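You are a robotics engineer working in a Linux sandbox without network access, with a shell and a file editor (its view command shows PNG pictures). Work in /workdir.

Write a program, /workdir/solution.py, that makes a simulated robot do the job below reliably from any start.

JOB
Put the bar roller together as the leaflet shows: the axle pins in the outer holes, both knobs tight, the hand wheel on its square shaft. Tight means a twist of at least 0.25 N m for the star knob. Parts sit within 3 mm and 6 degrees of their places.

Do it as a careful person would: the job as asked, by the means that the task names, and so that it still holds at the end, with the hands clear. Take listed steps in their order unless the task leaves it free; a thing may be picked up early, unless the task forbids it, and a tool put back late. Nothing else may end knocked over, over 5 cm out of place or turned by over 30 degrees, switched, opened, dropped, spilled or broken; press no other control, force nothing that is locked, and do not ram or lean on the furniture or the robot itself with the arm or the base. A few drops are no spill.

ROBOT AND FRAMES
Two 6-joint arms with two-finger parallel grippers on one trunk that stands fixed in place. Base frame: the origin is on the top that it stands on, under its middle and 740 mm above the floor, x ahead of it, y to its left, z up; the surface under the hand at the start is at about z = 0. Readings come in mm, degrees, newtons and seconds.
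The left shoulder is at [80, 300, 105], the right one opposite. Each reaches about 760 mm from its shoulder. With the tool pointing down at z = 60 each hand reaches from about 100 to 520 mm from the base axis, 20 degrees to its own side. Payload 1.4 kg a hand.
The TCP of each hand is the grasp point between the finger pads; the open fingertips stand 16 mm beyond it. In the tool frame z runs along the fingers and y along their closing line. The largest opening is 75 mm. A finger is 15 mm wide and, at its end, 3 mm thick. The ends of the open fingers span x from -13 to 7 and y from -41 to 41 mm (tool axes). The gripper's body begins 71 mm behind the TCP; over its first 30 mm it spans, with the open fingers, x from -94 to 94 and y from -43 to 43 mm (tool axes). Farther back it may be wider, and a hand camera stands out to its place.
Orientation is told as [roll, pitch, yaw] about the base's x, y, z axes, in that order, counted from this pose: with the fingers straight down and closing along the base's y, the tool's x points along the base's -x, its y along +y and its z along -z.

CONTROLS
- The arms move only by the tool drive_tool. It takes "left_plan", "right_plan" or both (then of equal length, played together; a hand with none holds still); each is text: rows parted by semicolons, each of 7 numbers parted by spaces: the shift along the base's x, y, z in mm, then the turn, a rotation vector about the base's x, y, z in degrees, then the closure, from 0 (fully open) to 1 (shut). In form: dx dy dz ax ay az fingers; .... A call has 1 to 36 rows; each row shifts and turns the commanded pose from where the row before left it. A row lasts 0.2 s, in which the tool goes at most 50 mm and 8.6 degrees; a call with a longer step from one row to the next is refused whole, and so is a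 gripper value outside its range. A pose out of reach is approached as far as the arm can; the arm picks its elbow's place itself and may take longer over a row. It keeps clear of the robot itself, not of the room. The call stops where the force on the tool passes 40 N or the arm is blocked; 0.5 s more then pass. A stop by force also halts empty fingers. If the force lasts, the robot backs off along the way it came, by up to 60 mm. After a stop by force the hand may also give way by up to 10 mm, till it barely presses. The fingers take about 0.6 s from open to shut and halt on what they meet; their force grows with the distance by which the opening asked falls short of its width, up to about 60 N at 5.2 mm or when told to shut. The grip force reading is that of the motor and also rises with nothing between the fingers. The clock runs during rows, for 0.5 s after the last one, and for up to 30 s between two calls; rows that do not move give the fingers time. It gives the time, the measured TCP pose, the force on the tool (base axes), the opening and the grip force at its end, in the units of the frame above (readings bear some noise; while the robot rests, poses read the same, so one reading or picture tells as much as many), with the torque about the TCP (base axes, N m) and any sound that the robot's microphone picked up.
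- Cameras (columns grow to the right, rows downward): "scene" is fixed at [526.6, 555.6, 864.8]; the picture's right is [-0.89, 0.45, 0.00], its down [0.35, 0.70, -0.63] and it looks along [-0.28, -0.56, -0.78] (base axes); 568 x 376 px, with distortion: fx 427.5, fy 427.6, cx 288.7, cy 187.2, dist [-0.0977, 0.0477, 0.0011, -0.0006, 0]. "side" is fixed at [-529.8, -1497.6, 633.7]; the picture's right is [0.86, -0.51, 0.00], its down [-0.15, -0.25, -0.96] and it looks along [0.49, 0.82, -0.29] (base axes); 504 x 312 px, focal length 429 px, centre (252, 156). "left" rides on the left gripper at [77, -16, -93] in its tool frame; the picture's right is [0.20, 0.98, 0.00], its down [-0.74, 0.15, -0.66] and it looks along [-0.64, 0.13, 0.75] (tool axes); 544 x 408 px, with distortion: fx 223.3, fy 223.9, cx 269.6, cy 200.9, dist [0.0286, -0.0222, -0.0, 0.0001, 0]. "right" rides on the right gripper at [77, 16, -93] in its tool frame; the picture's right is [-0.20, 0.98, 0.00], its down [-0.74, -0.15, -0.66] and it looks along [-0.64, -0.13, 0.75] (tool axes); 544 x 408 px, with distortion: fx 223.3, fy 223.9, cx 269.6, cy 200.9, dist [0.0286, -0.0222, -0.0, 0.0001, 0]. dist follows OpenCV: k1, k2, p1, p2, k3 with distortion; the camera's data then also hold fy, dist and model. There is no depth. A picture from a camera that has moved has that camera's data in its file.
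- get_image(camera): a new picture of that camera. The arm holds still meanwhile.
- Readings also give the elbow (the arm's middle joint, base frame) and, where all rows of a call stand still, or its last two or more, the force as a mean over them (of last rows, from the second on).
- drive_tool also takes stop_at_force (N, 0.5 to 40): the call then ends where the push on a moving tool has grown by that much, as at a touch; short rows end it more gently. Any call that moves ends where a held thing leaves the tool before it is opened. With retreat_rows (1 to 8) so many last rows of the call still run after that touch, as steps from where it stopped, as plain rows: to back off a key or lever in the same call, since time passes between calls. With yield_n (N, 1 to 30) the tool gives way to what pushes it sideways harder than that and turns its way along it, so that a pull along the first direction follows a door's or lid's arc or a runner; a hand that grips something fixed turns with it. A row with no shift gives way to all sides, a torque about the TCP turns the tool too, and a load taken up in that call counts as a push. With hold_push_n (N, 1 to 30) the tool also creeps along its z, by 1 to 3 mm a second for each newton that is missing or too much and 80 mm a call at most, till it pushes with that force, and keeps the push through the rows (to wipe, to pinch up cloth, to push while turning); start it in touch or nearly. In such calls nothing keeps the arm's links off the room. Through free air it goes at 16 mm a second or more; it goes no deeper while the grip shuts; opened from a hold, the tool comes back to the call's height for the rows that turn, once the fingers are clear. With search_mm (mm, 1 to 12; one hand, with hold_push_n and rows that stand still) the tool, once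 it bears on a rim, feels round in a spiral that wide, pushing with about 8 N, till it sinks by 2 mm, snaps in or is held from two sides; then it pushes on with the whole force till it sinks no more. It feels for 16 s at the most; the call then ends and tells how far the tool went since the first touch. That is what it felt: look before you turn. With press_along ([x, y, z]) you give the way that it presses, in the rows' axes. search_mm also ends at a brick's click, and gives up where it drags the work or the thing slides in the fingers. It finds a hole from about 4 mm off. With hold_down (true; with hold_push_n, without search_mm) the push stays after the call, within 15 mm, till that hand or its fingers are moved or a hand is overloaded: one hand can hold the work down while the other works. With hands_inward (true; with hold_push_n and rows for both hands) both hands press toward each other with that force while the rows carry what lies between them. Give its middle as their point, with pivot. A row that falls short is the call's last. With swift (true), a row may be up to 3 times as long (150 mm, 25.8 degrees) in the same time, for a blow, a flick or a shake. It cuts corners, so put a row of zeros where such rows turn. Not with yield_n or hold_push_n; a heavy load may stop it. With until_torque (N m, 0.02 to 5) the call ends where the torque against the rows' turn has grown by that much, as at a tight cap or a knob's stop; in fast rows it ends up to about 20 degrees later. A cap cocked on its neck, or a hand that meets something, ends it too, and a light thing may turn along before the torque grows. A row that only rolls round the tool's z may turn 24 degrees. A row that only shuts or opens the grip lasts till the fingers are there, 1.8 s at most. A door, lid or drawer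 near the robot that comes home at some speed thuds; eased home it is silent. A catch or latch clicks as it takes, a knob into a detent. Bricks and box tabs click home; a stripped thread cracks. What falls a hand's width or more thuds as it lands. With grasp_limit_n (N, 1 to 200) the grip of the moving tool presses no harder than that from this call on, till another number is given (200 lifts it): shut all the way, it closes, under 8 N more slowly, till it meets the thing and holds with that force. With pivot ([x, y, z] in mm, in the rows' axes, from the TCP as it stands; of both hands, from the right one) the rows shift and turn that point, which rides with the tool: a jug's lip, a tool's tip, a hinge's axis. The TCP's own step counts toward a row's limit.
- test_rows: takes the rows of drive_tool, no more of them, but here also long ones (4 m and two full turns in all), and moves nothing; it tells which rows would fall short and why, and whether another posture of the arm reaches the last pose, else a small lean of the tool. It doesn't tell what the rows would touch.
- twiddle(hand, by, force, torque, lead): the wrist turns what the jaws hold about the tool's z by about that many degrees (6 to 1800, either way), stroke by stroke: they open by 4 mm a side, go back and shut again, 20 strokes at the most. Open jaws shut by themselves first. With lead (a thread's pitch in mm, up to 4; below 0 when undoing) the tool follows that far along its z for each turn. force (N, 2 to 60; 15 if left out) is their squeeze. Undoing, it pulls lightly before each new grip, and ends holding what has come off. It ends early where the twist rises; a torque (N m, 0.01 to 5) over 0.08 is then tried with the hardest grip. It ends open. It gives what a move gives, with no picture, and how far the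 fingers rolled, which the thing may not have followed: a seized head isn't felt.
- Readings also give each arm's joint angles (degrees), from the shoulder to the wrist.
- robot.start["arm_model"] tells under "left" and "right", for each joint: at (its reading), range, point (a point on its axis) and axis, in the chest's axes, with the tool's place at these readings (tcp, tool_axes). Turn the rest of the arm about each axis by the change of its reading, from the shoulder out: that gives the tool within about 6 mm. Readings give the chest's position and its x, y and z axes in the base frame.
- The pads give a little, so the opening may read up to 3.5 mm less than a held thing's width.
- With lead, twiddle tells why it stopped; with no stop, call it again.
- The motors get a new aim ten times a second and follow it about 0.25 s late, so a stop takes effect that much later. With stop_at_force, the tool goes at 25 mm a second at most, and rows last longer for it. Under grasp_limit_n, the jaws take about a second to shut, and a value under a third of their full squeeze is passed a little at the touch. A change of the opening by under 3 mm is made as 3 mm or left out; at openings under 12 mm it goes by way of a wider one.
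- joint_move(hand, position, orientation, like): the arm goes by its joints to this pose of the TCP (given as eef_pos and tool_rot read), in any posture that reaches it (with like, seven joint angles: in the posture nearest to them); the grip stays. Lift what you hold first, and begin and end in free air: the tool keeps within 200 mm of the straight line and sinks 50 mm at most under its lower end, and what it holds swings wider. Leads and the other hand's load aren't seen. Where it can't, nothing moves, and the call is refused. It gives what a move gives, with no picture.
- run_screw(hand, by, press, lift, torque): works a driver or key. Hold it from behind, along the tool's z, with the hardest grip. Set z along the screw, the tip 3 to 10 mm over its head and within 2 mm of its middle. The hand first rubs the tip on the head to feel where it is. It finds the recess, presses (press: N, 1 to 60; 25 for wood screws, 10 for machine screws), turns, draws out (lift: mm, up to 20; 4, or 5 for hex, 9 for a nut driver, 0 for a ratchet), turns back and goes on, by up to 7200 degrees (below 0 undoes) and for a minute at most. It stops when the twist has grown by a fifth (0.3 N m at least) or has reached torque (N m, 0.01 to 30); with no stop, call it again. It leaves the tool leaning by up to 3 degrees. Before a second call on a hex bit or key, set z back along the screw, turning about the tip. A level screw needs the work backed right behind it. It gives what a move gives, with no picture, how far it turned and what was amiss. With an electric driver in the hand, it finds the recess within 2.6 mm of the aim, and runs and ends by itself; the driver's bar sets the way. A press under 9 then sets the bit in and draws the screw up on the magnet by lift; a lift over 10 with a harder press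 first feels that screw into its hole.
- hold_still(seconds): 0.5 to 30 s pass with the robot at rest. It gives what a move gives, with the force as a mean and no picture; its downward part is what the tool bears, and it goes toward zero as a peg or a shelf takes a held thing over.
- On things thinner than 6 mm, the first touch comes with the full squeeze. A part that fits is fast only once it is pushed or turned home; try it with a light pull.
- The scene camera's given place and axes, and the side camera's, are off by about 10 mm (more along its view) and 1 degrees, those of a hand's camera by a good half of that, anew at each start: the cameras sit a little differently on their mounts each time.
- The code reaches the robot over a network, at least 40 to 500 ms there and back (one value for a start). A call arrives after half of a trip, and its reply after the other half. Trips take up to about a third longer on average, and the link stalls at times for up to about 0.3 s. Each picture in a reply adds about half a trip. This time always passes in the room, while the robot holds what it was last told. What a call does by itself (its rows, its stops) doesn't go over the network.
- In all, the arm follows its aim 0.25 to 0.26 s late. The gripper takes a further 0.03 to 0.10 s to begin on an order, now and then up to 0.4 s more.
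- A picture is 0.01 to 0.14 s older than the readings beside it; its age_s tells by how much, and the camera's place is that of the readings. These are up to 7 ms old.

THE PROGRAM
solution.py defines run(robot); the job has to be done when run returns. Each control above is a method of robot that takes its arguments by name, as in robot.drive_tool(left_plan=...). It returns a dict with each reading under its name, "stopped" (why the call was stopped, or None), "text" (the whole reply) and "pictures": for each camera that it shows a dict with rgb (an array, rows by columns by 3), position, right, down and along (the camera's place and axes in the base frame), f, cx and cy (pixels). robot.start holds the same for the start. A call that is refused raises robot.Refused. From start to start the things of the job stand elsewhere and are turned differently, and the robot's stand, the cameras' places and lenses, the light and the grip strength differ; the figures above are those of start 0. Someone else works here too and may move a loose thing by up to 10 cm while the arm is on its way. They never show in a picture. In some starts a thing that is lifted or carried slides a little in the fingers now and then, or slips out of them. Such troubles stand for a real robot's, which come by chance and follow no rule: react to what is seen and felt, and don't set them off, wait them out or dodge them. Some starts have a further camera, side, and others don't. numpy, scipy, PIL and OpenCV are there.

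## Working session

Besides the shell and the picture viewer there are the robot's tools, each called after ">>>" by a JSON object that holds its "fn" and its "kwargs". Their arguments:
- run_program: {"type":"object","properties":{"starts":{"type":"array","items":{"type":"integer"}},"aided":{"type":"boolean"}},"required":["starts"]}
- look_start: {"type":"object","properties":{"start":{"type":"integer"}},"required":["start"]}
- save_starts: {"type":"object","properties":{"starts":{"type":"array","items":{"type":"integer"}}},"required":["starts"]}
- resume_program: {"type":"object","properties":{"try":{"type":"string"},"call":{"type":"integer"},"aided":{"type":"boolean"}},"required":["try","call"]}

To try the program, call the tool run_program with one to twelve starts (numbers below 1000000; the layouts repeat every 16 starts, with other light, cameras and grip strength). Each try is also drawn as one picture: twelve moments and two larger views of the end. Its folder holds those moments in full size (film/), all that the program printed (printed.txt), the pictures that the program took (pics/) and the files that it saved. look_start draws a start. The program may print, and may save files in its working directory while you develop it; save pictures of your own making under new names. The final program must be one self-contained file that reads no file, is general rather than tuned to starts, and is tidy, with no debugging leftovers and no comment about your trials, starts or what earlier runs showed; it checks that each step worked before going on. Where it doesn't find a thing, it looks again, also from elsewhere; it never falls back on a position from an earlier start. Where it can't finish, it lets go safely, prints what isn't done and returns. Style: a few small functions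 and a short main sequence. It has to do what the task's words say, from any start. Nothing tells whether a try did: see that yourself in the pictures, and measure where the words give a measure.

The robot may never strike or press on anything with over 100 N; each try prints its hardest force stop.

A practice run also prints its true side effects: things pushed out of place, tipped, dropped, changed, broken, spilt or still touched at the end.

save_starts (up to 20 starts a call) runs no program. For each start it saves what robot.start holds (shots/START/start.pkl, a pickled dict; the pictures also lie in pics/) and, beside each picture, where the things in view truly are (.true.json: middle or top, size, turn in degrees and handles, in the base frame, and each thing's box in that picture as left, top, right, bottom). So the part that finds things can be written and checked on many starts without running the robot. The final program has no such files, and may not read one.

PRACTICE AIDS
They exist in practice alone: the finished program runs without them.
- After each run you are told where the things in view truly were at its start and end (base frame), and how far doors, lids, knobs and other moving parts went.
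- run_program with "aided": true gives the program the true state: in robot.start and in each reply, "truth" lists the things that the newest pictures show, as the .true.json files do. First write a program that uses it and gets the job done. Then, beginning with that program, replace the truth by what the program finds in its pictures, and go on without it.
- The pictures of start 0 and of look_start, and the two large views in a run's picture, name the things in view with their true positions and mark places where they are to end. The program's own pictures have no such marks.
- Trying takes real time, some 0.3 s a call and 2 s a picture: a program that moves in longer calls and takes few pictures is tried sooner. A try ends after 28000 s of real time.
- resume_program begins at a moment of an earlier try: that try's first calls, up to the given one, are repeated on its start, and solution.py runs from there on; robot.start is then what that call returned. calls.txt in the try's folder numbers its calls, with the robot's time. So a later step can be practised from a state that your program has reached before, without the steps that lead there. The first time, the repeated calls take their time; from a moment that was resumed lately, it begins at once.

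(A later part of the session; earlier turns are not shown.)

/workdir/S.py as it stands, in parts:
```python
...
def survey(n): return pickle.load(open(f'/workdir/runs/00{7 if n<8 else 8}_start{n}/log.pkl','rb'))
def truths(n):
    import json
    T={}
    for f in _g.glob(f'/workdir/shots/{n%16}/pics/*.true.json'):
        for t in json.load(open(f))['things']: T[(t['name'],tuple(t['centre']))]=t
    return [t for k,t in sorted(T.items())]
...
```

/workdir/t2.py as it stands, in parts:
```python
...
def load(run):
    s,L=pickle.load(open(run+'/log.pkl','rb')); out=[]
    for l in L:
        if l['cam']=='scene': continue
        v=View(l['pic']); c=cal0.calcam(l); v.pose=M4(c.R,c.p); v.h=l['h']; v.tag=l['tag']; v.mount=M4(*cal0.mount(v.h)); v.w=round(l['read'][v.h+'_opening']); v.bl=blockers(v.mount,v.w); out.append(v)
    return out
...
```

```bash
cd /workdir && cat src/e_arm.py src/f_find.py
```

```text
# ---------------------------------------------------------------- arms

PLAY = np.diag(rad([0.12, 0.12, 0.12, 0.15, 0.15, 0.12]) ** 2)


class Arm:
    """One arm: its readings, its calibration and its moves."""

    def __init__(self, robot, belief, hand):
        self.robot, self.belief, self.hand = robot, belief, hand
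        self.chain = Chain(robot.start, hand)
        self.error = belief.block(np.eye(6) * rad(1.5) ** 2)
        self.play = belief.block(PLAY)
        self.mount_error = belief.block(spread(5, 5, 5, 0.4, 0.4, 0.4))
        self.reply, self.table_tone = robot.start, None
        self.q = self.aim = self.chain.joints(self.told())
        self.lead = np.outer([-1, 1], rad([0.2, 0.45, 0.5, 0.45, 0.45, 0.4]))
        self.closure, self.load, self.trace = 0.0, None, []
        self.mount = inv(self.told()) @ View(robot.start["pictures"][hand]).told

    def told(self):
        """The tool's pose as the robot last read it."""
        pose = shift(*self.reply[self.hand + "_eef_pos"])
        pose[:3, :3] = Rotation.from_euler("xyz", self.reply[self.hand + "_tool_rot"], degrees=True).as_matrix()
        return pose @ DOWN

    def pose(self, state=None, q=None):
        """The tool's true pose, now or at the joint readings q."""
        state = self.belief.mean if state is None else state
        return self.chain.tool((self.q if q is None else q) + state[self.error] + state[self.play])

    def lens(self, state=None):
        """The camera's true pose in the tool frame."""
        state = self.belief.mean if state is None else state
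        return self.mount @ pose_of(state[self.mount_error])

    def note(self, q):
        """Takes in new joint readings; the farther the arm went, the less its old play counts."""
        self.belief.fade(self.play, np.exp(-norm(q - self.q) / rad(25)), PLAY)
        self.q = q

    @property
    def opening(self):
        return self.reply[self.hand + "_opening"]

    def joints(self, tool):
        """The joint readings at which the tool truly has this pose (or these poses)."""
        return self.chain.joints(tool) - self.belief.mean[self.error] - self.belief.mean[self.play]

    def take(self, reply):
        self.reply = reply
        self.note(self.chain.joints(self.told()))

    def rows(self, path, speed):
        """Rows that carry the command through these joint angles, at so many mm a row."""
        poses = [self.chain.tool(self.aim)]
        for a, b in zip([self.aim, *path], path):
            fine = steps_along(self.chain.tool(np.linspace(a, b, 11)))
            count = 10 * max(norm(fine[:, :3], axis=1).max() / speed, norm(fine[:, 3:], axis=1).max() / 7.5)
            poses += list(self.chain.tool(np.linspace(a, b, int(count) + 2)[1:]))
        return steps_along(np.array(poses))

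    def drive(self, path, speed=35, rest=0, **options):
        """Sends the command through these joint angles. Returns why it was stopped, if it was."""
        rows = np.r_[self.rows(path, speed), np.zeros((rest, 6))]
        for first in range(0, len(rows), 36):
            plan = ";".join(" ".join(f"{v:.4f}" for v in (*row, self.closure)) for row in rows[first:first + 36])
            self.take(self.robot.drive_tool(**{self.hand + "_plan": plan}, **options))
            if self.reply["stopped"]:
                self.aim = self.q
                return self.reply["stopped"]
        self.aim = path[-1]
        return None

    def rebase(self):
        """In free air: makes sure that the robot's command is where this program takes it to be."""
        pose = self.chain.tool(self.aim)
        angles = Rotation.from_matrix((pose @ DOWN)[:3, :3]).as_euler("xyz", degrees=True)
        self.take(self.robot.joint_move(hand=self.hand, position=pose[:3, 3].tolist(), orientation=angles.tolist()))

    def grip(self, opening, **options):
        self.closure = float(np.clip(1 - opening / 75, 0, 1))
        self.drive([self.aim], **options)

    def glide(self, goal, speed=12, learn=True, **options):
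        """Moves the tool along a straight line, leading each joint by its friction."""
        before, here = self.q, self.pose()
        step = step_of(inv(here) @ goal)
        parts = np.linspace(0, 1, int(norm(step[:3]) / 15) + 2)
        path = self.joints(np.array([here @ pose_of(part * step) for part in parts]))
        if not np.isfinite(path).all():
            raise Trouble("a pose is out of reach")
        moving, upward = np.abs(path[-1] - before) > rad(0.02), np.diff(path, axis=0) > 0
        aims = np.where(moving, path[1:] + np.where(upward, self.lead[1], self.lead[0]), self.aim)
        stopped = self.drive(list(np.clip(aims, self.chain.low + 0.005, self.chain.high - 0.005)), speed, **options)
        if learn and not stopped:
            lag, stuck = self.aim - self.q, np.abs(self.q - before) < rad(0.03)
            for j in np.flatnonzero(moving):
                side = int(upward[-1, j])
                self.lead[side, j] = np.clip(lag[j] + stuck[j] * (2 * side - 1) * rad(0.04), -0.04, 0.04)
        return stopped

    def settle(self, goal, point=(0, 0, 0), within=0.5, tries=6):
        """Glides until a point of the tool is where the goal puts it. Returns how far off it stays."""
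        for _ in range(tries):
            self.glide(goal)
            miss = carry(self.pose(), point) - carry(goal, point)
            off = max(norm(miss * [1, 1, 0.5]), 50 * norm(step_of(inv(goal) @ self.pose())[3:]))
            self.trace.append(round(off, 1))
            if off < within:
                break
        return off

    def view(self, picture):
        view = View(picture)
        view.arm, view.q = self, self.chain.joints(view.told @ inv(self.mount))
        view.gripper = gripper_shape(round(self.opening))
        self.note(view.q)
        return view

    def look(self):
        return self.view(self.robot.get_image(camera=self.hand)["pictures"][self.hand])

    def learn_camera(self, views):
        """Learns the camera's place from the fingers in these pictures, and the table's colour."""
        fingers, tones = lambda x: inv(self.lens(x)), []
        for view in views:
            fit = view.fit(view.gripper, fingers(self.belief.mean), self.belief.doubt(fingers))
            if fit and fit.support > 0.55 and fit.surprise < 5:
                self.belief.learn(fingers, fit)
            pixels = view.pixels(carry(inv(view.told), GRID[48:170:4, 90:420:4]))
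            column, row = pixels[view.inside(pixels) & (pixels[..., 1] < 140)].astype(int).T
            tones.append(view.tone[row, column])
        self.table_tone = np.median(np.concatenate(tones), 0)


# ---------------------------------------------------------------- finding things

CELL = 2.5
GRID = np.stack(np.meshgrid(np.arange(-40, 720, CELL), np.arange(-660, 560, CELL), 0, indexing="ij"),
                -1)[:, :, 0].astype(np.float32)
ON_TABLE = spread(5, 5, 0.1, 0.1, 0.1, 5)
ON_SIDE = turn(1, np.pi / 2)

# For each kind, the ways it may rest: the pose, the yaws to try, and the slices (height, colour)
# by which it is recognised.
RESTS = {
    "base": [(np.eye(4), range(0, 360, 5), [(22, BLUE)])],
    "leaflet": [(np.eye(4), range(-45, 46, 3), [(4, WHITE), (44, YELLOW)])],
    "block": [(np.eye(4), range(0, 360, 5), [(18, WOOD)])],
    "cover": [(np.eye(4), range(0, 360, 4), [(5, GREY)])],
    "wheel": [(np.eye(4), range(0, 90, 5), [(20, YELLOW)])],
    "knob": [(np.eye(4), range(0, 72, 12), [(18, RED)])],
    "idle roller": [(np.eye(4), [0], [(27, GREY)]), (shift(-15, 0, 22) @ ON_SIDE, range(0, 180, 12), [(22, GREY)])],
    "drive roller": [(np.eye(4), [0], [(27, YELLOW), (70, GREY)]),
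                     (shift(-30, 0, 22) @ ON_SIDE, range(0, 360, 8), [(22, YELLOW), (22, GREY)])],
    "pin": [(shift(-34, 0, 6) @ ON_SIDE, range(0, 180, 6), [(6, GREY)])],
}


def overhead(sights, z, colour):
    """A map of the level z: how much of that colour the pictures see at each place, and how well."""
    total = weight = 0
    for view, back, free in sights:
        spots = (GRID + np.float32([0, 0, z])) @ back[:3, :3].T + back[:3, 3]
        pixels, reach = view.pixels(spots), np.sqrt((spots * spots).sum(2))
        steep = np.clip((-back[:3, 2] @ back[:3, 3] - z) / reach - 0.3, 0, 1)
        seen = lookup(free, pixels) * steep * (300 / reach) ** 2 * (spots[..., 2] > 0.5 * reach)
        total, weight = total + seen * lookup(view.colours[colour], pixels), weight + seen
    return total / (weight + 0.02)


def stencil(shape, rest, z, colour):
    """Weights that sum a map to 1 where it shows the shape's slice, and to 0 where it is even."""
    size = int((np.abs(carry(rest, shape.skin)[:, :2]).max() * 1.15 + 15) / CELL)
    span = np.arange(-size, size + 1) * CELL
    points = carry(inv(rest), np.stack(np.meshgrid(span, span, z, indexing="ij"), -1)[:, :, 0])
    inner = shape.holds(points, 0.5, colour)
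    outer = shape.holds(points, 12, colour) & ~shape.holds(points, 3)
    if colour == DARK:
        outer = inner = np.zeros_like(inner)
        for r, _, at in shape.holes:
            gap = norm(points[..., :2] - at, axis=2) - r
            inner, outer = inner | (gap < -1), outer | (np.abs(gap - 6) < 3)
    return np.float32(inner / inner.sum() - outer / outer.sum())


def candidates(kind, sights, count):
    """The best few poses of a thing by its colours, best first, each with its score."""
    shape, found = SHAPES[kind], []
    for rest, yaws, slices in RESTS[kind]:
        if shape.holes and lean_of(rest) < 1:
            slices = slices + [(shape.holes[0][1], DARK)]
        pairs = [(overhead(sights, z, colour), stencil(shape, rest, z, colour)) for z, colour in slices]
        size = len(pairs[0][1])
        for yaw in yaws:
            spin = cv2.getRotationMatrix2D((size // 2, size // 2), yaw, 1)
            score = np.mean([cv2.filter2D(level, -1, cv2.warpAffine(weights, spin, (size, size)))
                             for level, weights in pairs], 0)
            for _ in range(count):
                _, best, _, (j, i) = cv2.minMaxLoc(score)
                found.append((best, shift(*GRID[i, j]) @ turn(2, rad(yaw)) @ rest))
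                cv2.circle(score, (j, i), 12, 0, -1)
    kept = []
    for score, pose in sorted(found, key=lambda f: -f[0]):
        if all(norm(step_of(inv(other) @ pose) * [1, 1, 1, 20, 20, 20]) > 30 for _, other in kept):
            kept.append((score, pose))
    return kept[:count]


class Bench:
    """The two arms and the things before them."""

    def __init__(self, robot):
        self.belief, self.views = Belief(), []
        self.arms = [Arm(robot, self.belief, hand) for hand in ("left", "right")]
        self.things = [Thing(self.belief, kind) for kind in (
            "base", "leaflet", "wheel", "cover", "block", "drive roller", "knob", "knob",
            "idle roller", "idle roller", "pin", "pin")]
        self.base = self.things[0]

    def all(self, kind):
        return [thing for thing in self.things if thing.kind == kind]

    def sight(self, view, thing, state=None):
        """A thing's pose in the frame of a picture's camera; with no thing, the table's."""
        back = inv(view.arm.pose(state, view.q) @ view.arm.lens(state))
        return back @ thing.pose(state) if thing else back

    def blockers(self, view, but):
        return [(view.gripper, inv(view.arm.lens()), 2)] + [
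            (thing.shape, self.sight(view, thing), 0.5) for thing in self.things if thing.known and thing is not but]

    def fit(self, view, thing):
        view.arm.note(view.q)
        doubt = self.belief.doubt(lambda x: self.sight(view, thing, x))
        return view.fit(thing.shape, self.sight(view, thing), doubt, self.blockers(view, thing))

    def measure(self, view, thing):
        """Refines a thing's pose from a picture; tells whether the picture shows it there."""
        fit = self.fit(view, thing)
        seen = fit is not None and fit.support > 0.55 and fit.surprise < 5
        if seen:
            self.belief.learn(lambda x: self.sight(view, thing, x), fit)
        return seen

    def best_views(self, thing, views):
        """The pictures that show much of a thing, the best first."""
        worth = []
        for view in views:
            pose = self.sight(view, thing)
            share = len(view.samples(thing.shape, pose, self.blockers(view, thing))[0]) / len(thing.shape.edges)
            worth.append(share / norm(pose[:3, 3]) if share > 0.15 else 0)
        return [views[k] for k in np.argsort(worth)[::-1] if worth[k]]

    def find(self, thing, views, doubt=ON_TABLE):
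        """Searches the pictures for a thing on the table; tells whether it was found."""
        thing.known, ranking = False, []
        sights = [(v, np.float32(self.sight(v, None)), v.shadow(self.blockers(v, thing))) for v in views]
        for score, pose in candidates(thing.kind, sights, 5):
            thing.put(pose, doubt)
            fits = [self.fit(view, thing) for view in self.best_views(thing, views)[:3]]
            ranking.append((score, np.mean([fit.support if fit else 0 for fit in fits] or [0]), pose))
        self.ranking = ranking
        score, support, pose = max(ranking, key=lambda r: r[0] + r[1])
        thing.put(pose, doubt)
        thing.known = sum(self.measure(view, thing) for view in self.best_views(thing, views)[:12]) > 0
        return thing.known
```

```bash
cd /workdir && cat src/g_room.py src/h_plan.py x_survey.py S.py t7.py t9.py
```

```text
# ---------------------------------------------------------------- keeping clear

CORNER, EXTENT, TILE = np.array([-160, -680]), np.array([900, 1200]), 1.5
STAND = Shape().bar(52, 0, 110, GREY).bar(30, 0, 700, GREY, (-10, 0))
STAND.bar(55, 0, 150, GREY, (60, 300)).bar(55, 0, 150, GREY, (60, -300))
WRIST = np.array([(0, 0, -45), (0, 0, 0), (45, 0, 0), (35, 0, 45), (0, 0, 74)])
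LINK = np.outer(np.arange(50, 260, 40), Z)


def heights(solids, grow):
    """A map of the highest point over each tile, of the table and these solids grown by so much."""
    top = np.full((EXTENT / TILE).astype(int), np.float32(grow))
    top[[0, -1]] = top[:, [0, -1]] = 9999
    for pose, corners, planes in solids:
        corners, planes = carry(pose, corners)[:, :2] - CORNER, planes @ inv(pose)
        low, high = (np.clip(edge / TILE, 0, top.shape).astype(int)
                     for edge in (corners.min(0) - grow, corners.max(0) + grow + TILE))
        x, y = (CORNER[k] + TILE * (np.arange(low[k], high[k]) + 0.5) for k in (0, 1))
        ceiling, floor = np.inf, -np.inf
        for a, b, c, d in planes:
            z = (grow - d - a * x[:, None] - b * y) / (max(c, 1e-4) if c > -1e-4 else c)
            ceiling, floor = (np.minimum(ceiling, z), floor) if c > -1e-4 else (ceiling, np.maximum(floor, z))
        patch = top[low[0]:high[0], low[1]:high[1]]
        np.maximum(patch, np.where(ceiling > floor, ceiling, 0), out=patch)
    return top


def limbs(arm, q):
    """Middles of the balls, 40 mm in radius, that hold the upper arm, the forearm with the wrist, and the hand."""
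    upper, fore, wrist, tool = arm.chain.links(q + arm.belief.mean[arm.error])
    hand = carry(tool, [(x, y, -85) for x in (-75, -20, 35, 85) for y in (-35, 35)] + [(0, 0, -20)])
    return carry(upper, LINK), np.concatenate([carry(fore, LINK), carry(wrist, WRIST)], -2), hand


class Room:
    """What one arm has to keep clear of, as things stand now."""

    def __init__(self, bench, arm, placed=()):
        """placed: things, with their poses, to be counted where they are not yet."""
        self.arm, self.maps = arm, {}
        other = next(a for a in bench.arms if a is not arm)
        self.other = KDTree(np.concatenate(limbs(other, other.q)))
        poses = {t: t.pose() for t in bench.things if t.known and t.parent not in bench.arms} | dict(placed)
        self.solids = [(pose, corners, planes) for shape, pose in
                       [(STAND, np.eye(4))] + [(t.shape, p) for t, p in poses.items()]
                       for corners, planes, _ in shape.solids]

    def above(self, points, grow):
        """Whether each set of points keeps this far from the things."""
        if grow not in self.maps:
            self.maps[grow] = heights(self.solids, grow)
        tiles = np.clip((points[..., :2] - CORNER) / TILE, 0, np.array(self.maps[grow].shape) - 1).astype(int)
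        return (points[..., 2] > self.maps[grow][tiles[..., 0], tiles[..., 1]]).all(-1)

    def free(self, q, opening, near, far, load=np.zeros((0, 3))):
        """For each posture, whether the fingers and the load keep near mm clear, and the rest far mm."""
        good = self.arm.chain.margin(q) > 3
        q, tool = q[good], self.arm.pose(q=q[good])
        skin = gripper_shape(round(opening)).skin
        tips, body = np.r_[skin[skin[:, 2] > -30], load], np.r_[skin[skin[:, 2] <= -30], CAMERA.skin][::2]
        upper, fore, hand = limbs(self.arm, q)
        good[good] = (self.above(carry(tool, tips), near) & self.above(carry(tool, body), far) & self.above(fore, 48)
                      & (self.other.query(np.concatenate([fore, hand], 1))[0].min(1, initial=999) > 105)
                      & (norm(upper[:, None] - hand[:, :, None], axis=3).min((1, 2), initial=999) > 80))
        return good

    def route(self, goal):
        """Postures through which the arm reaches the goal well clear of everything."""
        arm, rise = self.arm, rad([0, -1, 0, 0.3, 0, 0])
        load = carry(inv(arm.pose()) @ arm.load.pose(), arm.load.shape.skin) if arm.load else np.zeros((0, 3))
        raised = lambda q, by: np.minimum(q + by * rise, arm.chain.high - rad(4))
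        folded = lambda q: np.r_[q[0], PARK[1:5], q[5]]
        routes = [[raised(arm.q, a), raised(goal, b), goal] for a, b in sorted(product((0, 6, 14, 26), repeat=2), key=sum)]
        routes += [[raised(arm.q, a), folded(arm.q), folded(goal), raised(goal, a), goal] for a in (0, 14)]
        for near, far in ((16, 26), (7, 12)):
            for route in routes:
                path = np.concatenate([np.linspace(a, b, int(np.degrees(norm(b - a)) / 1.5) + 2)
                                       for a, b in zip([arm.q, *route], route)])
                tool = arm.pose(q=path)[:, :3, 3]
                ends = np.minimum(norm(tool - tool[0], axis=1), norm(tool - tool[-1], axis=1)) < 25
                if self.free(path[~ends], arm.opening, near, far, load).all() \
                        and self.free(path[ends], arm.opening, 2.5, 7, load).all():
                    return route
        raise Trouble("no clear way for the arm")


PARK = rad([0, -30, 110, 80, 90, 0])


def travel(bench, arm, goal):
    """Takes an arm through free air to a posture."""
    route = Room(bench, arm).route(goal)
    route = [b for a, b in zip([arm.q, *route], route) if norm(b - a) > 1e-6]
    if route and arm.drive(route, rest=1):
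        raise Trouble("the arm met something on its way")


# ---------------------------------------------------------------- choosing a grasp

# Where a part goes on the base, how high above that place it first meets anything, the turns it may
# have there, and its holds: grasp point, width, and turns of the fingers about the part's z.
Job = namedtuple("Job", "height stroke turns holds")
ROUND = range(0, 360, 15)
JOBS = {
    "pin": Job(6.5, 20, ROUND, [((0, 0, 56), 12, ROUND)]),
    "idle roller": Job(DECK, 48, ROUND, [((0, 0, 19.5), 44, ROUND)]),
    "drive roller": Job(12, 14.5, ROUND, [((0, 0, 68), 15, ROUND)]),
    "cover": Job(POST_TOP, 54.5, [0], [((15, 0, 25), 40, (0, 180)), ((15, 0, 25), 13, (90, 270))]),
    "knob": Job(64.5, 9.7, ROUND, [((0, 0, 19.5), 35, range(18, 360, 36))]),
    "wheel": Job(93, 20, range(0, 360, 90), [((0, 0, 34), 26, range(45, 360, 90))]),
}
Plan = namedtuple("Plan", "cost arm grasp width seat")
SPARE, RELEASE = 16, 9


def strain(room, tools, rise, opening):
    """How awkward each tool pose is, to come down to from so much higher; inf where it cannot be."""
    arm = room.arm
    q, high = arm.joints(tools), arm.joints(shift(z=rise) @ tools)
    good = room.free(q, opening, 2.5, 7)
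    good[good] = room.free(high[good], opening, 7, 12)
    q, high, cost = q[good], high[good], np.full(len(tools), np.inf)
    lever = norm((carry(arm.chain.links(q)[2], WRIST[-1:])[:, 0] - tools[good, :3, 3])[:, :2], axis=1)
    margin = np.minimum(arm.chain.margin(q), arm.chain.margin(high))
    cost[good] = (lever / 80 + np.clip(1 - margin / 10, 0, 1) + np.abs(q[:, 5]) / 5 + np.abs(q[:, 1]) / 3
                  + ~room.free(q, opening, 2.5, 12) + 0.5 * ~room.free(q, opening, 2.5, 26))
    return cost


def rise_over(part, pose, tools):
    """How far tools have to rise for the fingers to be well above a part."""
    return carry(pose, part.shape.skin)[:, 2].max() + 28 - tools[:, 2, 3].min()


def plan(bench, part, seat, arms):
    """The best arm, grasp (the tool's pose in the part's frame) and turn of the seat; None if there is none."""
    job, pose, best = JOBS[part.kind], part.pose(), None
    tilts = range(-40, 46, 5) if lean_of(pose) < 20 else range(-105, 106, 5)
    seats = seat @ turn(2, rad(job.turns))
    for arm in arms:
        room = Room(bench, arm)
        for (point, width, turns), tilt in product(job.holds, tilts):
            grasps = shift(*point) @ turn(2, rad(turns)) @ turn(1, -rad(tilt)) @ DOWN
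            picks = strain(room, pose @ grasps, max(rise_over(part, pose, pose @ grasps), 35), width + SPARE)
            for k in np.argsort(picks)[:1 if len(seats) > 4 else 4]:
                if picks[k] < (best.cost if best else np.inf):
                    costs = picks[k] + 1.5 * strain(room, seats @ grasps[k], job.stroke + 15, width + RELEASE)
                    if costs.min() < (best.cost if best else np.inf):
                        best = Plan(costs.min(), arm, grasps[k], width, seats[costs.argmin()])
    return best

import pickle
SURVEY = rad([(-7, -1, 82, 79, 88, 39), (-11, -11, 82, 79, 84, 80), (1, -19, 99, 81, 85, 77), (19, -11, 82, 79, 84, 80),
              (25, -11, 86, 80, 90, 0), (53, -13, 92, 81, 93, -37), (59, -19, 99, 81, 95, -77), (38, 0, 80, 77, 93, -82), (-5, -12, 88, 80, 90, -75)])
PARK = rad((0, -30, 110, 80, 90, 0))
def run(robot):
    log=[]
    for h in ('left','right'):
        C=Chain(robot.start,h); aim=rad(robot.start['arm_model'][h]['at'])[[0,1,3,4,5,6]]
        for k,q in enumerate([*SURVEY,PARK]):
            n=1
            while True:
                P=C.tool(np.linspace(aim,q,n+1)); rows=np.array([[*(b[:3,3]-a[:3,3]),*np.degrees(step_of(b@inv(a))[3:]),0] for a,b in zip(P,P[1:])])
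                if norm(rows[:,:3],axis=1).max()<45 and norm(rows[:,3:6],axis=1).max()<8.2: break
                n+=1
            rows=np.r_[rows,np.zeros((1,7))]
            r=robot.drive_tool(**{h+'_plan':';'.join(' '.join(f'{v:.3f}' for v in row) for row in rows)}); aim=q
            t=[l for l in r['text'].split('\n') if ':' not in l or 'reach' in l or 'stop' in l]
            if t or r['stopped']: print(h,k,t,r['stopped'])
            if k<len(SURVEY):
                p=robot.get_image(camera=h); log.append(dict(h=h,aim=q,read={a:b for a,b in r.items() if a not in('pictures','text')},pic=p['pictures'][h],truth=p.get('truth')))
    pickle.dump((robot.start,log),open('log.pkl','wb'))
import glob as _g, pickle
for _f in sorted(_g.glob('/workdir/src/*.py')): exec(compile(open(_f).read(),_f,'exec'))
from mont import mont
np.set_printoptions(precision=2,suppress=True,linewidth=170)
def show(view,items,scale=3,pad=25,crop=True,gam=1):
    im=cv2.resize(view.rgb[:,:,::-1],None,fx=scale,fy=scale,interpolation=cv2.INTER_CUBIC); allq=[]
    if gam!=1: im=(255*(im/255.)**gam).astype(np.uint8)
    for k,it in enumerate(items):
        shape,pose=it[:2]; bl=it[2] if len(it)>2 else ()
        m=view.edge_marks(shape,pose,bl,3)
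        if m is None: continue
        allq.append(m[1])
        for u in m[1]: cv2.circle(im,tuple(np.int32(np.rint((u+.5)*scale-.5))),1 if scale>2 else 0,[(0,255,0),(255,0,255),(0,255,255),(255,255,0)][k%4],-1)
    if crop and allq:
        q=np.vstack(allq); lo=np.clip(q.min(0)*scale-pad,0,None).astype(int); hi=(q.max(0)*scale+pad).astype(int); im=im[lo[1]:hi[1],lo[0]:hi[0]]
    return im
def readpose(rd,h):
    T=shift(*rd[h+'_eef_pos']); T[:3,:3]=Rotation.from_euler('xyz',rd[h+'_tool_rot'],degrees=True).as_matrix()@DOWN[:3,:3]; return T
def survey(n): return pickle.load(open(f'/workdir/runs/00{7 if n<8 else 8}_start{n}/log.pkl','rb'))
def truths(n):
    import json
    T={}
    for f in _g.glob(f'/workdir/shots/{n%16}/pics/*.true.json'):
        for t in json.load(open(f))['things']: T[(t['name'],tuple(t['centre']))]=t
    return [t for k,t in sorted(T.items())]
def show(view,items,scale=3,pad=25,crop=True,gam=1):
    im=cv2.resize(view.rgb[:,:,::-1],None,fx=scale,fy=scale,interpolation=cv2.INTER_CUBIC); allq=[]
    if gam!=1: im=(255*(im/255.)**gam).astype(np.uint8)
    for k,it in enumerate(items):
        m=view.samples(it[0],it[1],it[2] if len(it)>2 else ())[1]
        if not len(m): continue
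        allq.append(m)
        for u in m: cv2.circle(im,tuple(np.int32(np.rint((u+.5)*scale-.5))),1 if scale>2 else 0,[(0,255,0),(255,0,255),(0,255,255),(255,255,0)][k%4],-1)
    if crop and allq:
        q=np.vstack(allq); lo=np.clip(q.min(0)*scale-pad,0,None).astype(int); hi=(q.max(0)*scale+pad).astype(int); im=im[lo[1]:hi[1],lo[0]:hi[0]]
    return im
D6=np.array([1,1,1,57.3,57.3,57.3])
from S import *
import time,sys,os
class R: pass
NAMES={'wheel':'hand wheel','cover':'cover plate','block':'axle block','knob':'star knob','pin':'axle pin'}
def setup(n):
    s,L=survey(n); r=R(); r.start=s; b=Bench(r)
    for a in b.arms:
        V=[a.view(l['pic']) for l in L if l['h']==a.hand]; a.learn_camera(V); b.views+=V
    return b
def fmt(p): return '(%.0f,%.0f,%.0f°%s)'%(p[0,3],p[1,3],np.degrees(yaw_of(p)),' L' if lean_of(p)>45 else '')
def err(t,n):
    c={'cover':(27,0,0),'leaflet':(96,0,0),'drive roller':(0,0,50.5)}.get(t.kind,(0,0,0)); p=carry(t.pose(),c)
    T=[x for x in truths(n) if x['name']==NAMES.get(t.kind,t.kind)]
    if not T: return None
    x=min(T,key=lambda x:norm(p[:2]-x['centre'][:2])); dy=np.degrees(yaw_of(t.pose()))-x['yaw']-(90 if t.kind in('cover','leaflet') else 0)
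    return np.r_[p[:2]-x['centre'][:2],wrap(dy,{'knob':72,'wheel':90,'drive roller':90,'idle roller':1e-6}.get(t.kind,360))]
if __name__=='__main__':
    for n in map(int,sys.argv[1:]):
        t0=time.time(); b=setup(n); out=[]
        for t in b.things[:int(os.environ.get('N',10))]:
            ok=b.find(t,b.views,spread(20,20,.3,.1,.1,5) if t is b.base else ON_TABLE); r=sorted(b.ranking,key=lambda r:-r[0]-r[1]); e=err(t,n)
            far=[x for x in r if norm((x[2]-r[0][2])[:2,3])>35][:1]
            out.append(f"{t.kind[:2]}{'' if ok else '!!'} {r[0][0]:.2f}/{r[0][1]:.2f}"+(f"[{far[0][0]:.1f}/{far[0][1]:.1f}]" if far else '')+('' if e is None else '(%.0f,%.0f,%.0f)'%tuple(e)))
        print(n,' '.join(out).replace('0.','.'),'%.0fs'%(time.time()-t0),flush=True)
from t7 import *
SEATS={'pin':PIN_HOLES,'idle roller':PIN_HOLES,'drive roller':[DRIVE_HOLE],'cover':[(0,0)],'knob':STUDS,'wheel':[DRIVE_HOLE]}
BASES={0:(315,-79),1:(214,-178),2:(315,-78),3:(316,-131),4:(265,-180),5:(316,21),6:(322,-25),7:(315,25),8:(325,-182),9:(315,-180),10:(316,-70),11:(316,-83),12:(318,-62),13:(318,-181),14:(317,-81),15:(316,-179)}
def truth_bench(n):
    s=pickle.load(open(f'shots/{n}/start.pkl','rb')); r=R(); r.start=s; b=Bench(r); T=truths(n)
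    b.base.put(shift(*BASES[n]),ON_TABLE)
    for t in b.things[1:]:
        x=[x for x in T if x['name']==NAMES.get(t.kind,t.kind)][0]; T.remove(x); yaw=rad(x['yaw']+(90 if t.kind in('cover','leaflet') else 0))
        p=shift(*x['centre'][:2],5 if t.kind=='pin' else 0)@turn(2,yaw)@shift({'cover':-27,'leaflet':-96}.get(t.kind,0))
        if x['tilt']>45: p=shift(*x['centre'][:2])@turn(2,rad(-16))@shift(-50.5,0,22)@ON_SIDE
        t.put(p,ON_TABLE)
    for a in b.arms: a.q=a.aim=PARK
    return b
if __name__=='__main__':
  for n in map(int,sys.argv[1:]):
    b=truth_bench(n); out=[]; t0=time.time()
    for kind,ats in SEATS.items():
        for part,at in zip(sorted(b.all(kind),key=lambda t:-t.pose()[1,3]),ats):
            seat=b.base.pose()@shift(*at,JOBS[kind].height); p=plan(b,part,seat,b.arms)
            out.append(kind[:2]+(' NONE' if p is None else ' %s%.1f t%.0f r%.0f/%.0f'%(p.arm.hand[0],p.cost,lean_of(DOWN@p.grasp),*[np.degrees(p.arm.joints(x@p.grasp)[5]) for x in(part.pose(),p.seat)])))
            part.put(seat,ON_TABLE)
    print(n,' | '.join(out),'%.0fs'%(time.time()-t0),flush=True)
```

View /workdir/start0/pics/000_scene.png

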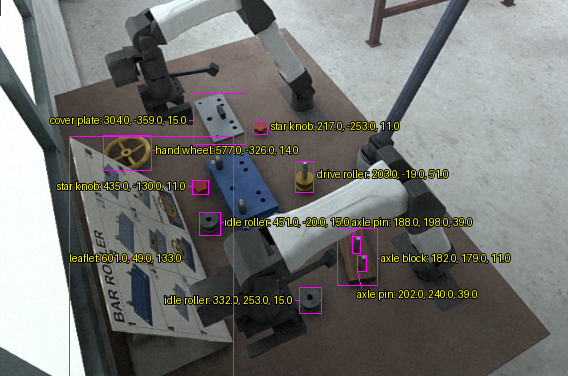

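```bash
cd /workdir && cat mont.py bun.py; python3 - <<'E'
from S import *
for t in truths(0): print(t)
s=pickle.load(open('shots/0/start.pkl','rb')); print(s.keys()); print(s['text'][:1500]); print(s['arm_model']['right'])
E
cat runs/007_start0/calls.txt | head -20; cat runs/007_start0/printed.txt; ls runs/007_start0 runs/007_start0/film
```

```text
import cv2, numpy as np, sys
def mont(ims,cols,scale=1,out='v/m.png',labels=None):
    ims=[cv2.imread(i) if isinstance(i,str) else i for i in ims]
    if scale!=1: ims=[cv2.resize(i,None,fx=scale,fy=scale,interpolation=cv2.INTER_CUBIC if scale>1 else cv2.INTER_AREA) for i in ims]
    H=max(i.shape[0] for i in ims);W=max(i.shape[1] for i in ims)
    rows=(len(ims)+cols-1)//cols
    o=np.zeros((H*rows,W*cols,3),np.uint8)
    for k,i in enumerate(ims):
        if i.ndim==2: i=cv2.cvtColor(i,cv2.COLOR_GRAY2BGR)
        y,x=k//cols*H,k%cols*W
        o[y:y+i.shape[0],x:x+i.shape[1]]=i
        if labels is not None: cv2.putText(o,str(labels[k]),(x+3,y+14),0,0.5,(0,255,0),1)
    cv2.imwrite(out,o)
from t7 import *
def bundle(model,G,obs,fixed=(),doubt=spread(2,2,2,.4,.4,.4),reaches=(5,4,3,2.5,2),gsd=3):
    """obs: list of [view,pose(cam frame),blockers,args]; joint fit of dims and per-picture pose corrections"""
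    G=dict(G); G0=dict(G); keys=[k for k in G if k not in fixed]; N=len(keys); exp=[o[1].copy() for o in obs]; poses=[o[1].copy() for o in obs]; P=inv(doubt)
    for reach in reaches:
        H=np.eye(N)/gsd**2; b=np.array([G0[k]-G[k] for k in keys])/gsd**2; back=[]; cache={}; sup=[]
        for n,(v,_,bl,args) in enumerate(obs):
            if args not in cache: cache[args]=[model(G,*args)]+[model({**G,k:G[k]+1e-3},*args) for k in keys]
            M=cache[args]; T=poses[n]; pts,pix,nor,out=v.samples(M[0],T,bl)
            if len(pts)<12: back.append(None); continue
            off,st=v.steps(pix,nor,out,reach); eye=inv(T)[:3,3]
            def allpts(s):
                s2=Shape(); s2.edges=s.edges; return s2.outline(eye)[0]
            A=allpts(M[0]); idx=np.array([np.argmin(np.abs(A-p).sum(1)) for p in pts])
            ac=lambda p,Q:((v.pixels(carry(p,Q))-pix)*nor).sum(1)
            Jg=np.array([ac(T,allpts(s)[idx])/1e-3 if len(s.edges)==len(A) else 0*idx for s in M[1:]]).T; Jp=slopes(lambda d:ac(T@pose_of(d),pts),np.zeros(6))[1]
            pull=st*np.exp(-.5*(off/(0.35*reach))**2); w=np.minimum(pull.max(1),1); r=off[np.arange(len(pts)),pull.argmax(1)]; sup.append(w.mean())
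            Hpp=Jp.T@(w[:,None]*Jp)+P; Hgp=Jg.T@(w[:,None]*Jp); bp=Jp.T@(w*r)-P@step_of(inv(exp[n])@T)
            H+=Jg.T@(w[:,None]*Jg)-Hgp@inv(Hpp)@Hgp.T; b+=Jg.T@(w*r)-Hgp@inv(Hpp)@bp; back.append((Hpp,Hgp,bp))
        d=np.linalg.solve(H,b)
        for k,x in zip(keys,d): G[k]+=x
        for n,q in enumerate(back):
            if q is not None: poses[n]=poses[n]@pose_of(np.linalg.solve(q[0],q[2]-q[1].T@d))
    sd=np.sqrt(np.diag(inv(H)))
    print('support %.2f'%np.mean(sup),' '.join(f'{k}={G[k]:.2f}({s:.2f})' for k,s in zip(keys,sd)))
    return G,poses,np.array([step_of(inv(e)@p)*D6 for e,p in zip(exp,poses)])
{'name': 'axle block', 'centre': [182.0, 179.0, 11.0], 'size': [180.0, 60.0, 22.0], 'yaw': -108.0, 'tilt': 0, 'foot_top_z': [0.0, 22.0]}
{'name': 'axle pin', 'centre': [188.0, 198.0, 39.0], 'size': [12.0, 12.0, 68.0], 'yaw': -108.0, 'tilt': 0, 'foot_top_z': [5.0, 73.0]}
{'name': 'axle pin', 'centre': [202.0, 240.0, 39.0], 'size': [12.0, 12.0, 68.0], 'yaw': -108.0, 'tilt': 0, 'foot_top_z': [5.0, 73.0]}
{'name': 'cover plate', 'centre': [304.0, -359.0, 15.0], 'size': [188.0, 90.0, 30.0], 'yaw': -91.0, 'tilt': 0, 'foot_top_z': [0.0, 30.0]}
{'name': 'drive roller', 'centre': [203.0, -19.0, 51.0], 'size': [44.0, 44.0, 101.0], 'yaw': 80.0, 'tilt': 0, 'foot_top_z': [0.0, 101.0]}
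{'name': 'hand wheel', 'centre': [577.0, -326.0, 14.0], 'size': [134.0, 134.0, 27.0], 'yaw': -169.0, 'tilt': 0, 'foot_top_z': [0.0, 27.0]}
{'name': 'idle roller', 'centre': [332.0, 253.0, 15.0], 'size': [44.0, 44.0, 30.0], 'yaw': -156.0, 'tilt': 0, 'foot_top_z': [0.0, 30.0], 'box': [187, -21, 257, 65]}
{'name': 'idle roller', 'centre': [451.0, -20.0, 15.0], 'size': [44.0, 44.0, 30.0], 'yaw': -103.0, 'tilt': 0, 'foot_top_z': [0.0, 30.0], 'box': [-38, 120, -23, 152]}
{'name': 'leaflet', 'centre': [601.0, 49.0, 133.0], 'size': [420.0, 193.0, 265.0], 'yaw': -91.0, 'tilt': 0, 'foot_top_z': [0.0, 265.0], 'box': [-38, 172, 229, 443]}
{'name': 'star knob', 'centre': [217.0, -253.0, 11.0], 'size': [37.0, 35.0, 22.0], 'yaw': -2.0, 'tilt': 0, 'foot_top_z': [0.0, 22.0]}
{'name': 'star knob', 'centre': [435.0, -130.0, 11.0], 'size': [37.0, 35.0, 22.0], 'yaw': 54.0, 'tilt': 0, 'foot_top_z': [0.0, 22.0]}
dict_keys(['stopped', 'text', 'time', 'left_eef_pos', 'left_tool_rot', 'left_contact_force', 'left_torque', 'left_opening', 'left_finger_force', 'left_joint angles', 'left_elbow', 'right_eef_pos', 'right_tool_rot', 'right_contact_force', 'right_torque', 'right_opening', 'right_finger_force', 'right_joint angles', 'right_elbow', 'chest position', 'chest axes', 'pictures', 'arm_model'])
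time: 0.0
left_eef_pos: [398.3, 294.6, 115.7]
left_tool_rot: [-0.7, 0.3, 0.2]
left_contact_force: [-0.9, 0.0, 0.3]
left_torque: [0.04, -0.03, 0.02]
left_opening: 75.0
left_finger_force: 0.1
left_joint angles: [0.4, 25.0, 0.0, 76.2, 79.1, 89.3, 0.7]
left_elbow: [192.0, 299.2, 344.0]
right_eef_pos: [398.2, -294.8, 120.9]
right_tool_rot: [0.7, 1.3, -0.2]
right_contact_force: [0.1, 0.0, 0.0]
right_torque: [0.0, -0.03, -0.02]
right_opening: 75.0
right_finger_force: 0.0
right_joint angles: [0.5, 26.1, 0.0, 73.6, 81.6, 89.3, 0.6]
right_elbow: [196.1, -299.0, 341.9]
chest position: [-0.1, -0.2, 105.1]
chest axes: [[1.0, 0.0, 0.0], [0.0, 1.0, 0.0], [0.0, 0.0, 1.0]]
{'at': [0.48, 26.13, 0.0, 73.57, 81.63, 89.33, 0.64], 'range': [[-148.0, 173.0], [-88.0, 118.0], [0.0, 0.0], [2.0, 175.0], [-88.0, 88.0], [2.0, 178.0], [-118.0, 118.0]], 'point': [[60.0, -300.0, -40.9], [80.0, -299.8, 0.0], [80.0, -299.8, 0.0], [196.3, -298.8, 237.1], [447.9, -296.7, 254.9], [485.6, -296.4, 180.0], [445.3, -296.4, 145.6]], 'axis': [[0.0, 0.0, 1.0], [-0.0084, 1.0, 0.0], [0.0, 0.0, 0.0], [-0.0084, 1.0, 0.0], [-0.0084, 1.0, 0.0], [-0.9997, -0.0084, 0.0232], [-0.0233, 0.0115, -0.9997]], 'slides': [False, False, False, False, False, False, False], 'tcp': [398.3, -294.7, 15.7], 'tool_axes': [[-0.9997, 0.0028, 0.0233], [0.0031, 0.9999, 0.0114], [-0.0233, 0.0115, -0.9997]]}
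1 2.2 s drive_tool
2 2.3 s get_image
3 4.3 s drive_tool
4 4.5 s get_image
5 6.0 s drive_tool
6 6.1 s get_image
7 7.5 s drive_tool
8 7.6 s get_image
9 10.7 s drive_tool
10 10.8 s get_image
11 13.2 s drive_tool
12 13.3 s get_image
13 15.4 s drive_tool
14 15.5 s get_image
15 17.1 s drive_tool
16 17.2 s get_image
17 19.3 s drive_tool
18 19.4 s get_image
19 22.1 s drive_tool
20 24.2 s drive_tool
runs/007_start0:
calls.txt
film
film.png
log.pkl
pics
printed.txt
solution.py

runs/007_start0/film:
00_0s.png
01_6s.png
02_6s.png
03_13s.png
04_19s.png
05_24s.png
06_24s.png
07_30s.png
08_35s.png
09_41s.png
10_41s.png
11_44s.png
```

```bash
cd /workdir && grep -rhi -E "reach|body|short" runs/00[3-6]*/printed.txt | cut -c1-400 | sort | uniq | head -12; cat devlib.py | head -50; cat runs/006_start0/printed.txt | tail -30 | cut -c1-250
```

```text
["left hand out of reach, approached as far as the arm can: row 1 (row 1: the arm would meet the robot's body; short by 31.0 mm and 0.0 degrees)"] None
["left hand out of reach, approached as far as the arm can: row 2 (row 2: the arm would meet the robot's body; short by 17.0 mm and 0.0 degrees)"] None
["right hand out of reach, approached as far as the arm can: row 1 (row 1: the arm would meet the robot's body; short by 17.0 mm and 0.0 degrees)"] None
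["right hand out of reach, approached as far as the arm can: row 2 (row 2: the arm would meet the robot's body; short by 12.0 mm and 3.0 degrees)"] None
["right hand out of reach, approached as far as the arm can: row 2 (row 2: the arm would meet the robot's body; short by 8.0 mm and 0.0 degrees)"] None
["right hand out of reach, approached as far as the arm can: row 3 (row 3: the arm would meet the robot's body; short by 21.0 mm and 0.0 degrees)"] None
['left hand out of reach, approached as far as the arm can: row 1 (row 1: joint 4 at its end (1 is at the shoulder); short by 4.0 mm and 3.0 degrees)'] None
['left hand out of reach, approached as far as the arm can: row 10 (row 10: joint 4 at its end (1 is at the shoulder); short by 2.0 mm and 7.0 degrees)'] None
['left hand out of reach, approached as far as the arm can: row 3 (row 3: joint 4 at its end (1 is at the shoulder); short by 5.0 mm and 3.0 degrees)'] None
['left hand out of reach, approached as far as the arm can: row 3 (row 3: joint 4 at its end (1 is at the shoulder); short by 5.0 mm and 7.0 degrees)'] None
['left hand out of reach, approached as far as the arm can: row 4 (row 4: joint 4 at its end (1 is at the shoulder); short by 2.0 mm and 3.0 degrees)'] None
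['left hand out of reach, approached as far as the arm can: row 4 (row 4: joint 4 at its end (1 is at the shoulder); short by 3.0 mm and 3.0 degrees)'] None
import pickle
LOG=[]
def Rz(a): return expm(np.array([0,0,np.radians(a)]))
def Ry(a): return expm(np.array([0,np.radians(a),0]))
class Arm:
    def __init__(s,robot,h):
        s.r=robot; s.h=h; s.k=Kin(robot.start,h); s.last=robot.start; s.g=0
        s.cp,s.cR=s.read(); s.cq=s.q()
    def read(s): return np.array(s.last[s.h+'_eef_pos']),rpy2R(s.last[s.h+'_tool_rot'])
    def q(s): return np.radians(np.array(s.last[s.h+'_joint angles'])[J])
    def att(s,p,tilt,roll=0):
        az=np.degrees(np.arctan2(p[1]-s.k.pt[0][1],p[0]-s.k.pt[0][0]))
        return Rz(az)@Ry(-tilt)@Rz(roll)@DOWN
    def ok(s,p,R):
        q,e=s.k.ik(np.array(p,float),R)
        return e<0.5 and (q>s.k.lim[:,0]+0.05).all() and (q<s.k.lim[:,1]-0.05).all()
    def rows(s,poses,still=2,**kw):
        out=[]
        for p,R in poses:
            out.append(' '.join(f'{x:.3f}' for x in [*(p-s.cp),*np.degrees(logm(R@s.cR.T)),s.g])); s.cp,s.cR=p,R
        out+=[f'0 0 0 0 0 0 {s.g}']*still
        for i in range(0,len(out),36):
            s.last=s.r.drive_tool(**{s.h+'_plan':';'.join(out[i:i+36])},**kw)
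        t=[l for l in s.last['text'].split('\n') if ':' not in l or 'reach' in l or 'stop' in l]
        if t or s.last['stopped']: print(t,s.last['stopped'])
        return s.last
    def go(s,p,R,v=35,w=7,**kw):
        p=np.array(p,float)
        q0,_=s.k.ik(s.cp,s.cR,s.q()); q1,_=s.k.ik(p,R)
        n=1
        while True:
            P=[s.k.fk(q0+(q1-q0)*i/n) for i in range(n+1)]
            if all(np.linalg.norm(a[0]-b[0])<v and np.degrees(np.linalg.norm(logm(a[1]@b[1].T)))<w for a,b in zip(P,P[1:])): break
            n+=1
        return s.rows(P[1:],**kw)
    def line(s,d,v=10,**kw):
        d=np.array(d,float); n=int(np.ceil(max(np.linalg.norm(d)/v,1e-3)))
        return s.rows([(s.cp+d*(i+1)/n,s.cR) for i in range(n)],**kw)
    def pic(s,c=None,tag=''):
        c=c or s.h
        r=s.r.get_image(camera=c); LOG.append(dict(cam=c,tag=tag,pic=r['pictures'][c],truth=r.get('truth'),read={k:v for k,v in s.last.items() if k not in('pictures','text')},cmd=(s.cp,s.cR),h=s.h)); return r
    def show(s,t=''):
        p,R=s.read(); q,_=s.k.ik(s.cp,s.cR,s.q())
        print(t,'pos',p,'err',np.round(p-s.cp,1),np.round(np.degrees(logm(R@s.cR.T)),1),'dq',np.round(np.degrees(s.q()-q),1),'F',s.last[s.h+'_contact_force'])
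def save(robot): pickle.dump((robot.start,LOG),open('log.pkl','wb'))
dith pos [249.2 399.2 100.6] err [-0.8 -0.8  0.6] [ 0.2 -0.2  0.1] dq [ 0.2 -0.6  0.2  0.   0.1  0.1] F [-0.5, -0.4, 1.0]
go pos [419.1  -1.4 133. ] err [-0.9 -1.4  3. ] [-0.5 -0.3  0.2] dq [ 0.1 -0.7  0.5 -0.5 -0.   0.5] F [-4.7, 4.4, -1.9]
dith pos [419.1   0.3 131.4] err [-0.9  0.3  1.4] [-0.1 -0.2 -0.1] dq [ 0.1 -0.4  0.4 -0.1 -0.  -0. ] F [-4.6, 3.7, -2.9]
low pos [348.6 348.7  37.8] err [-1.4 -1.3 -2.2] [0.2 0.9 0.2] dq [ 0.3  0.6 -0.2  0.3  0.4  0.6] F [5.0, -0.2, 1.0]
["stopped in row 9 (left hand): the force on the tool changed by as much as was asked; the commanded pose now lies on the row's line, as far along as the tool got"] stopped in row 9 (left hand): the force on the tool changed by as much as was asked; 
time: 48.4
left_eef_pos: [349.6, 349.8, 16.9]
left_tool_rot: [0.3, -0.2, 0.1]
left_contact_force: [-1.1, -0.4, 0.1]
left_torque: [0.02, 0.03, 0.01]
left_opening: 74.8
left_finger_force: 0.1
left_joint angles: [-8.3, 18.5, 0.0, 108.2, 53.0, 90.3, -8.3]
left_elbow: [163.1, 315.0, 355.1]
right_eef_pos: [215.5, -70.0, 235.3]
right_tool_rot: [1.3, -71.4, 54.6]
right_contact_force: [-0.4, 0.5, 0.0]
right_torque: [-0.01, -0.01, 0.02]
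right_opening: 75.0
right_finger_force: 0.2
right_joint angles: [55.7, -48.4, 0.0, 135.3, 21.7, 89.8, 0.4]
right_elbow: [-39.7, -447.0, 280.0]
left joints allow a turn about the tool's z of: [110.0, -130.0]
chest position: [-0.1, -0.2, 105.1]
chest axes: [[1.0, 0.0, 0.
touch pos [349.6 349.8  16.9] err [-0.4 -0.2 21.9] [ 0.3 -0.2  0.1] dq [ 0.2 -2.3 -2.2  4.2  0.3  0.2] F [-1.1, -0.4, 0.1]
still pos [349.5 349.7  16.9] err [-0.5 -0.3 21.9] [ 0.4 -0.2  0.1] dq [ 0.2 -2.3 -2.2  4.2  0.3  0.3] F [-3.1, -1.8, -0.1]
up pos [349.5 349.8  40.3] err [-0.5 -0.2 15.3] [0.2 0.7 0.1] dq [ 0.2 -0.6 -2.7  4.   0.3  0.3] F [1.0, -0.3, -2.1]
dith pos [350.1 350.2  45.6] err [ 0.1  0.2 20.6] [-0.1  0.1  0.1] dq [-0.1 -1.4 -3.2  4.6 -0.1  0. ] F [-0.1, -1.2, -0.1]
left hand would fall short: row 1, 2 (row 1: joint 4 at its end (1 is at the shoulder); short by 176.0 mm and 0.0 degrees; another posture of the arm reaches the last pose)
```

```bash
cd /workdir && df -h . | tail -1; ls runs/007_start0/pics | head -8; du -sh runs/007_start0; free -g | head -2; python3 -V; python3 - <<'E'
from S import *
s,L=survey(0); print(L[0]['pic'].keys()); print(L[0]['truth']); print(L[0]['read'].keys())
E
```

```text
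/dev/vda        252G  2.0G   80G   3% /
000_left.json
000_left.png
000_right.json
000_right.png
000_scene.json
000_scene.png
000_side.json
000_side.png
25M	runs/007_start0
               total        used        free      shared  buff/cache   available
Mem:               3           0           3           0           0           3
Python 3.13.15
dict_keys(['position', 'right', 'down', 'along', 'f', 'cx', 'cy', 'fy', 'dist', 'model', 'age_s', 'rgb'])
[{'name': 'axle pin', 'centre': [202.0, 240.0, 39.0], 'size': [12.0, 12.0, 68.0], 'yaw': -108.0, 'tilt': 0, 'foot_top_z': [5.0, 73.0]}, {'name': 'idle roller', 'centre': [332.0, 253.0, 15.0], 'size': [44.0, 44.0, 30.0], 'yaw': -156.0, 'tilt': 0, 'foot_top_z': [0.0, 30.0]}, {'name': 'axle pin', 'centre': [188.0, 198.0, 39.0], 'size': [12.0, 12.0, 68.0], 'yaw': -108.0, 'tilt': 0, 'foot_top_z': [5.0, 73.0]}, {'name': 'idle roller', 'centre': [451.0, -20.0, 15.0], 'size': [44.0, 44.0, 30.0], 'yaw': -103.0, 'tilt': 0, 'foot_top_z': [0.0, 30.0]}, {'name': 'drive roller', 'centre': [203.0, -19.0, 51.0], 'size': [44.0, 44.0, 101.0], 'yaw': 80.0, 'tilt': 0, 'foot_top_z': [0.0, 101.0]}, {'name': 'cover plate', 'centre': [304.0, -359.0, 15.0], 'size': [188.0, 90.0, 30.0], 'yaw': -91.0, 'tilt': 0, 'foot_top_z': [0.0, 30.0]}, {'name': 'hand wheel', 'centre': [577.0, -326.0, 14.0], 'size': [134.0, 134.0, 27.0], 'yaw': -169.0, 'tilt': 0, 'foot_top_z': [0.0, 27.0]}, {'name': 'star knob', 'centre': [435.0, -130.0, 11.0], 'size': [37.0, 35.0, 22.0], 'yaw': 54.0, 'tilt': 0, 'foot_top_z': [0.0, 22.0]}, {'name': 'star knob', 'centre': [217.0, -253.0, 11.0], 'size': [37.0, 35.0, 22.0], 'yaw': -2.0, 'tilt': 0, 'foot_top_z': [0.0, 22.0]}, {'name': 'axle block', 'centre': [182.0, 179.0, 11.0], 'size': [180.0, 60.0, 22.0], 'yaw': -108.0, 'tilt': 0, 'foot_top_z':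 [0.0, 22.0]}, {'name': 'leaflet', 'centre': [601.0, 49.0, 133.0], 'size': [420.0, 193.0, 265.0], 'yaw': -91.0, 'tilt': 0, 'foot_top_z': [0.0, 265.0]}]
dict_keys(['stopped', 'time', 'left_eef_pos', 'left_tool_rot', 'left_contact_force', 'left_torque', 'left_opening', 'left_finger_force', 'left_joint angles', 'left_elbow', 'right_eef_pos', 'right_tool_rot', 'right_contact_force', 'right_torque', 'right_opening', 'right_finger_force', 'right_joint angles', 'right_elbow', "left joints allow a turn about the tool's z of", 'chest position', 'chest axes', 'truth'])
```

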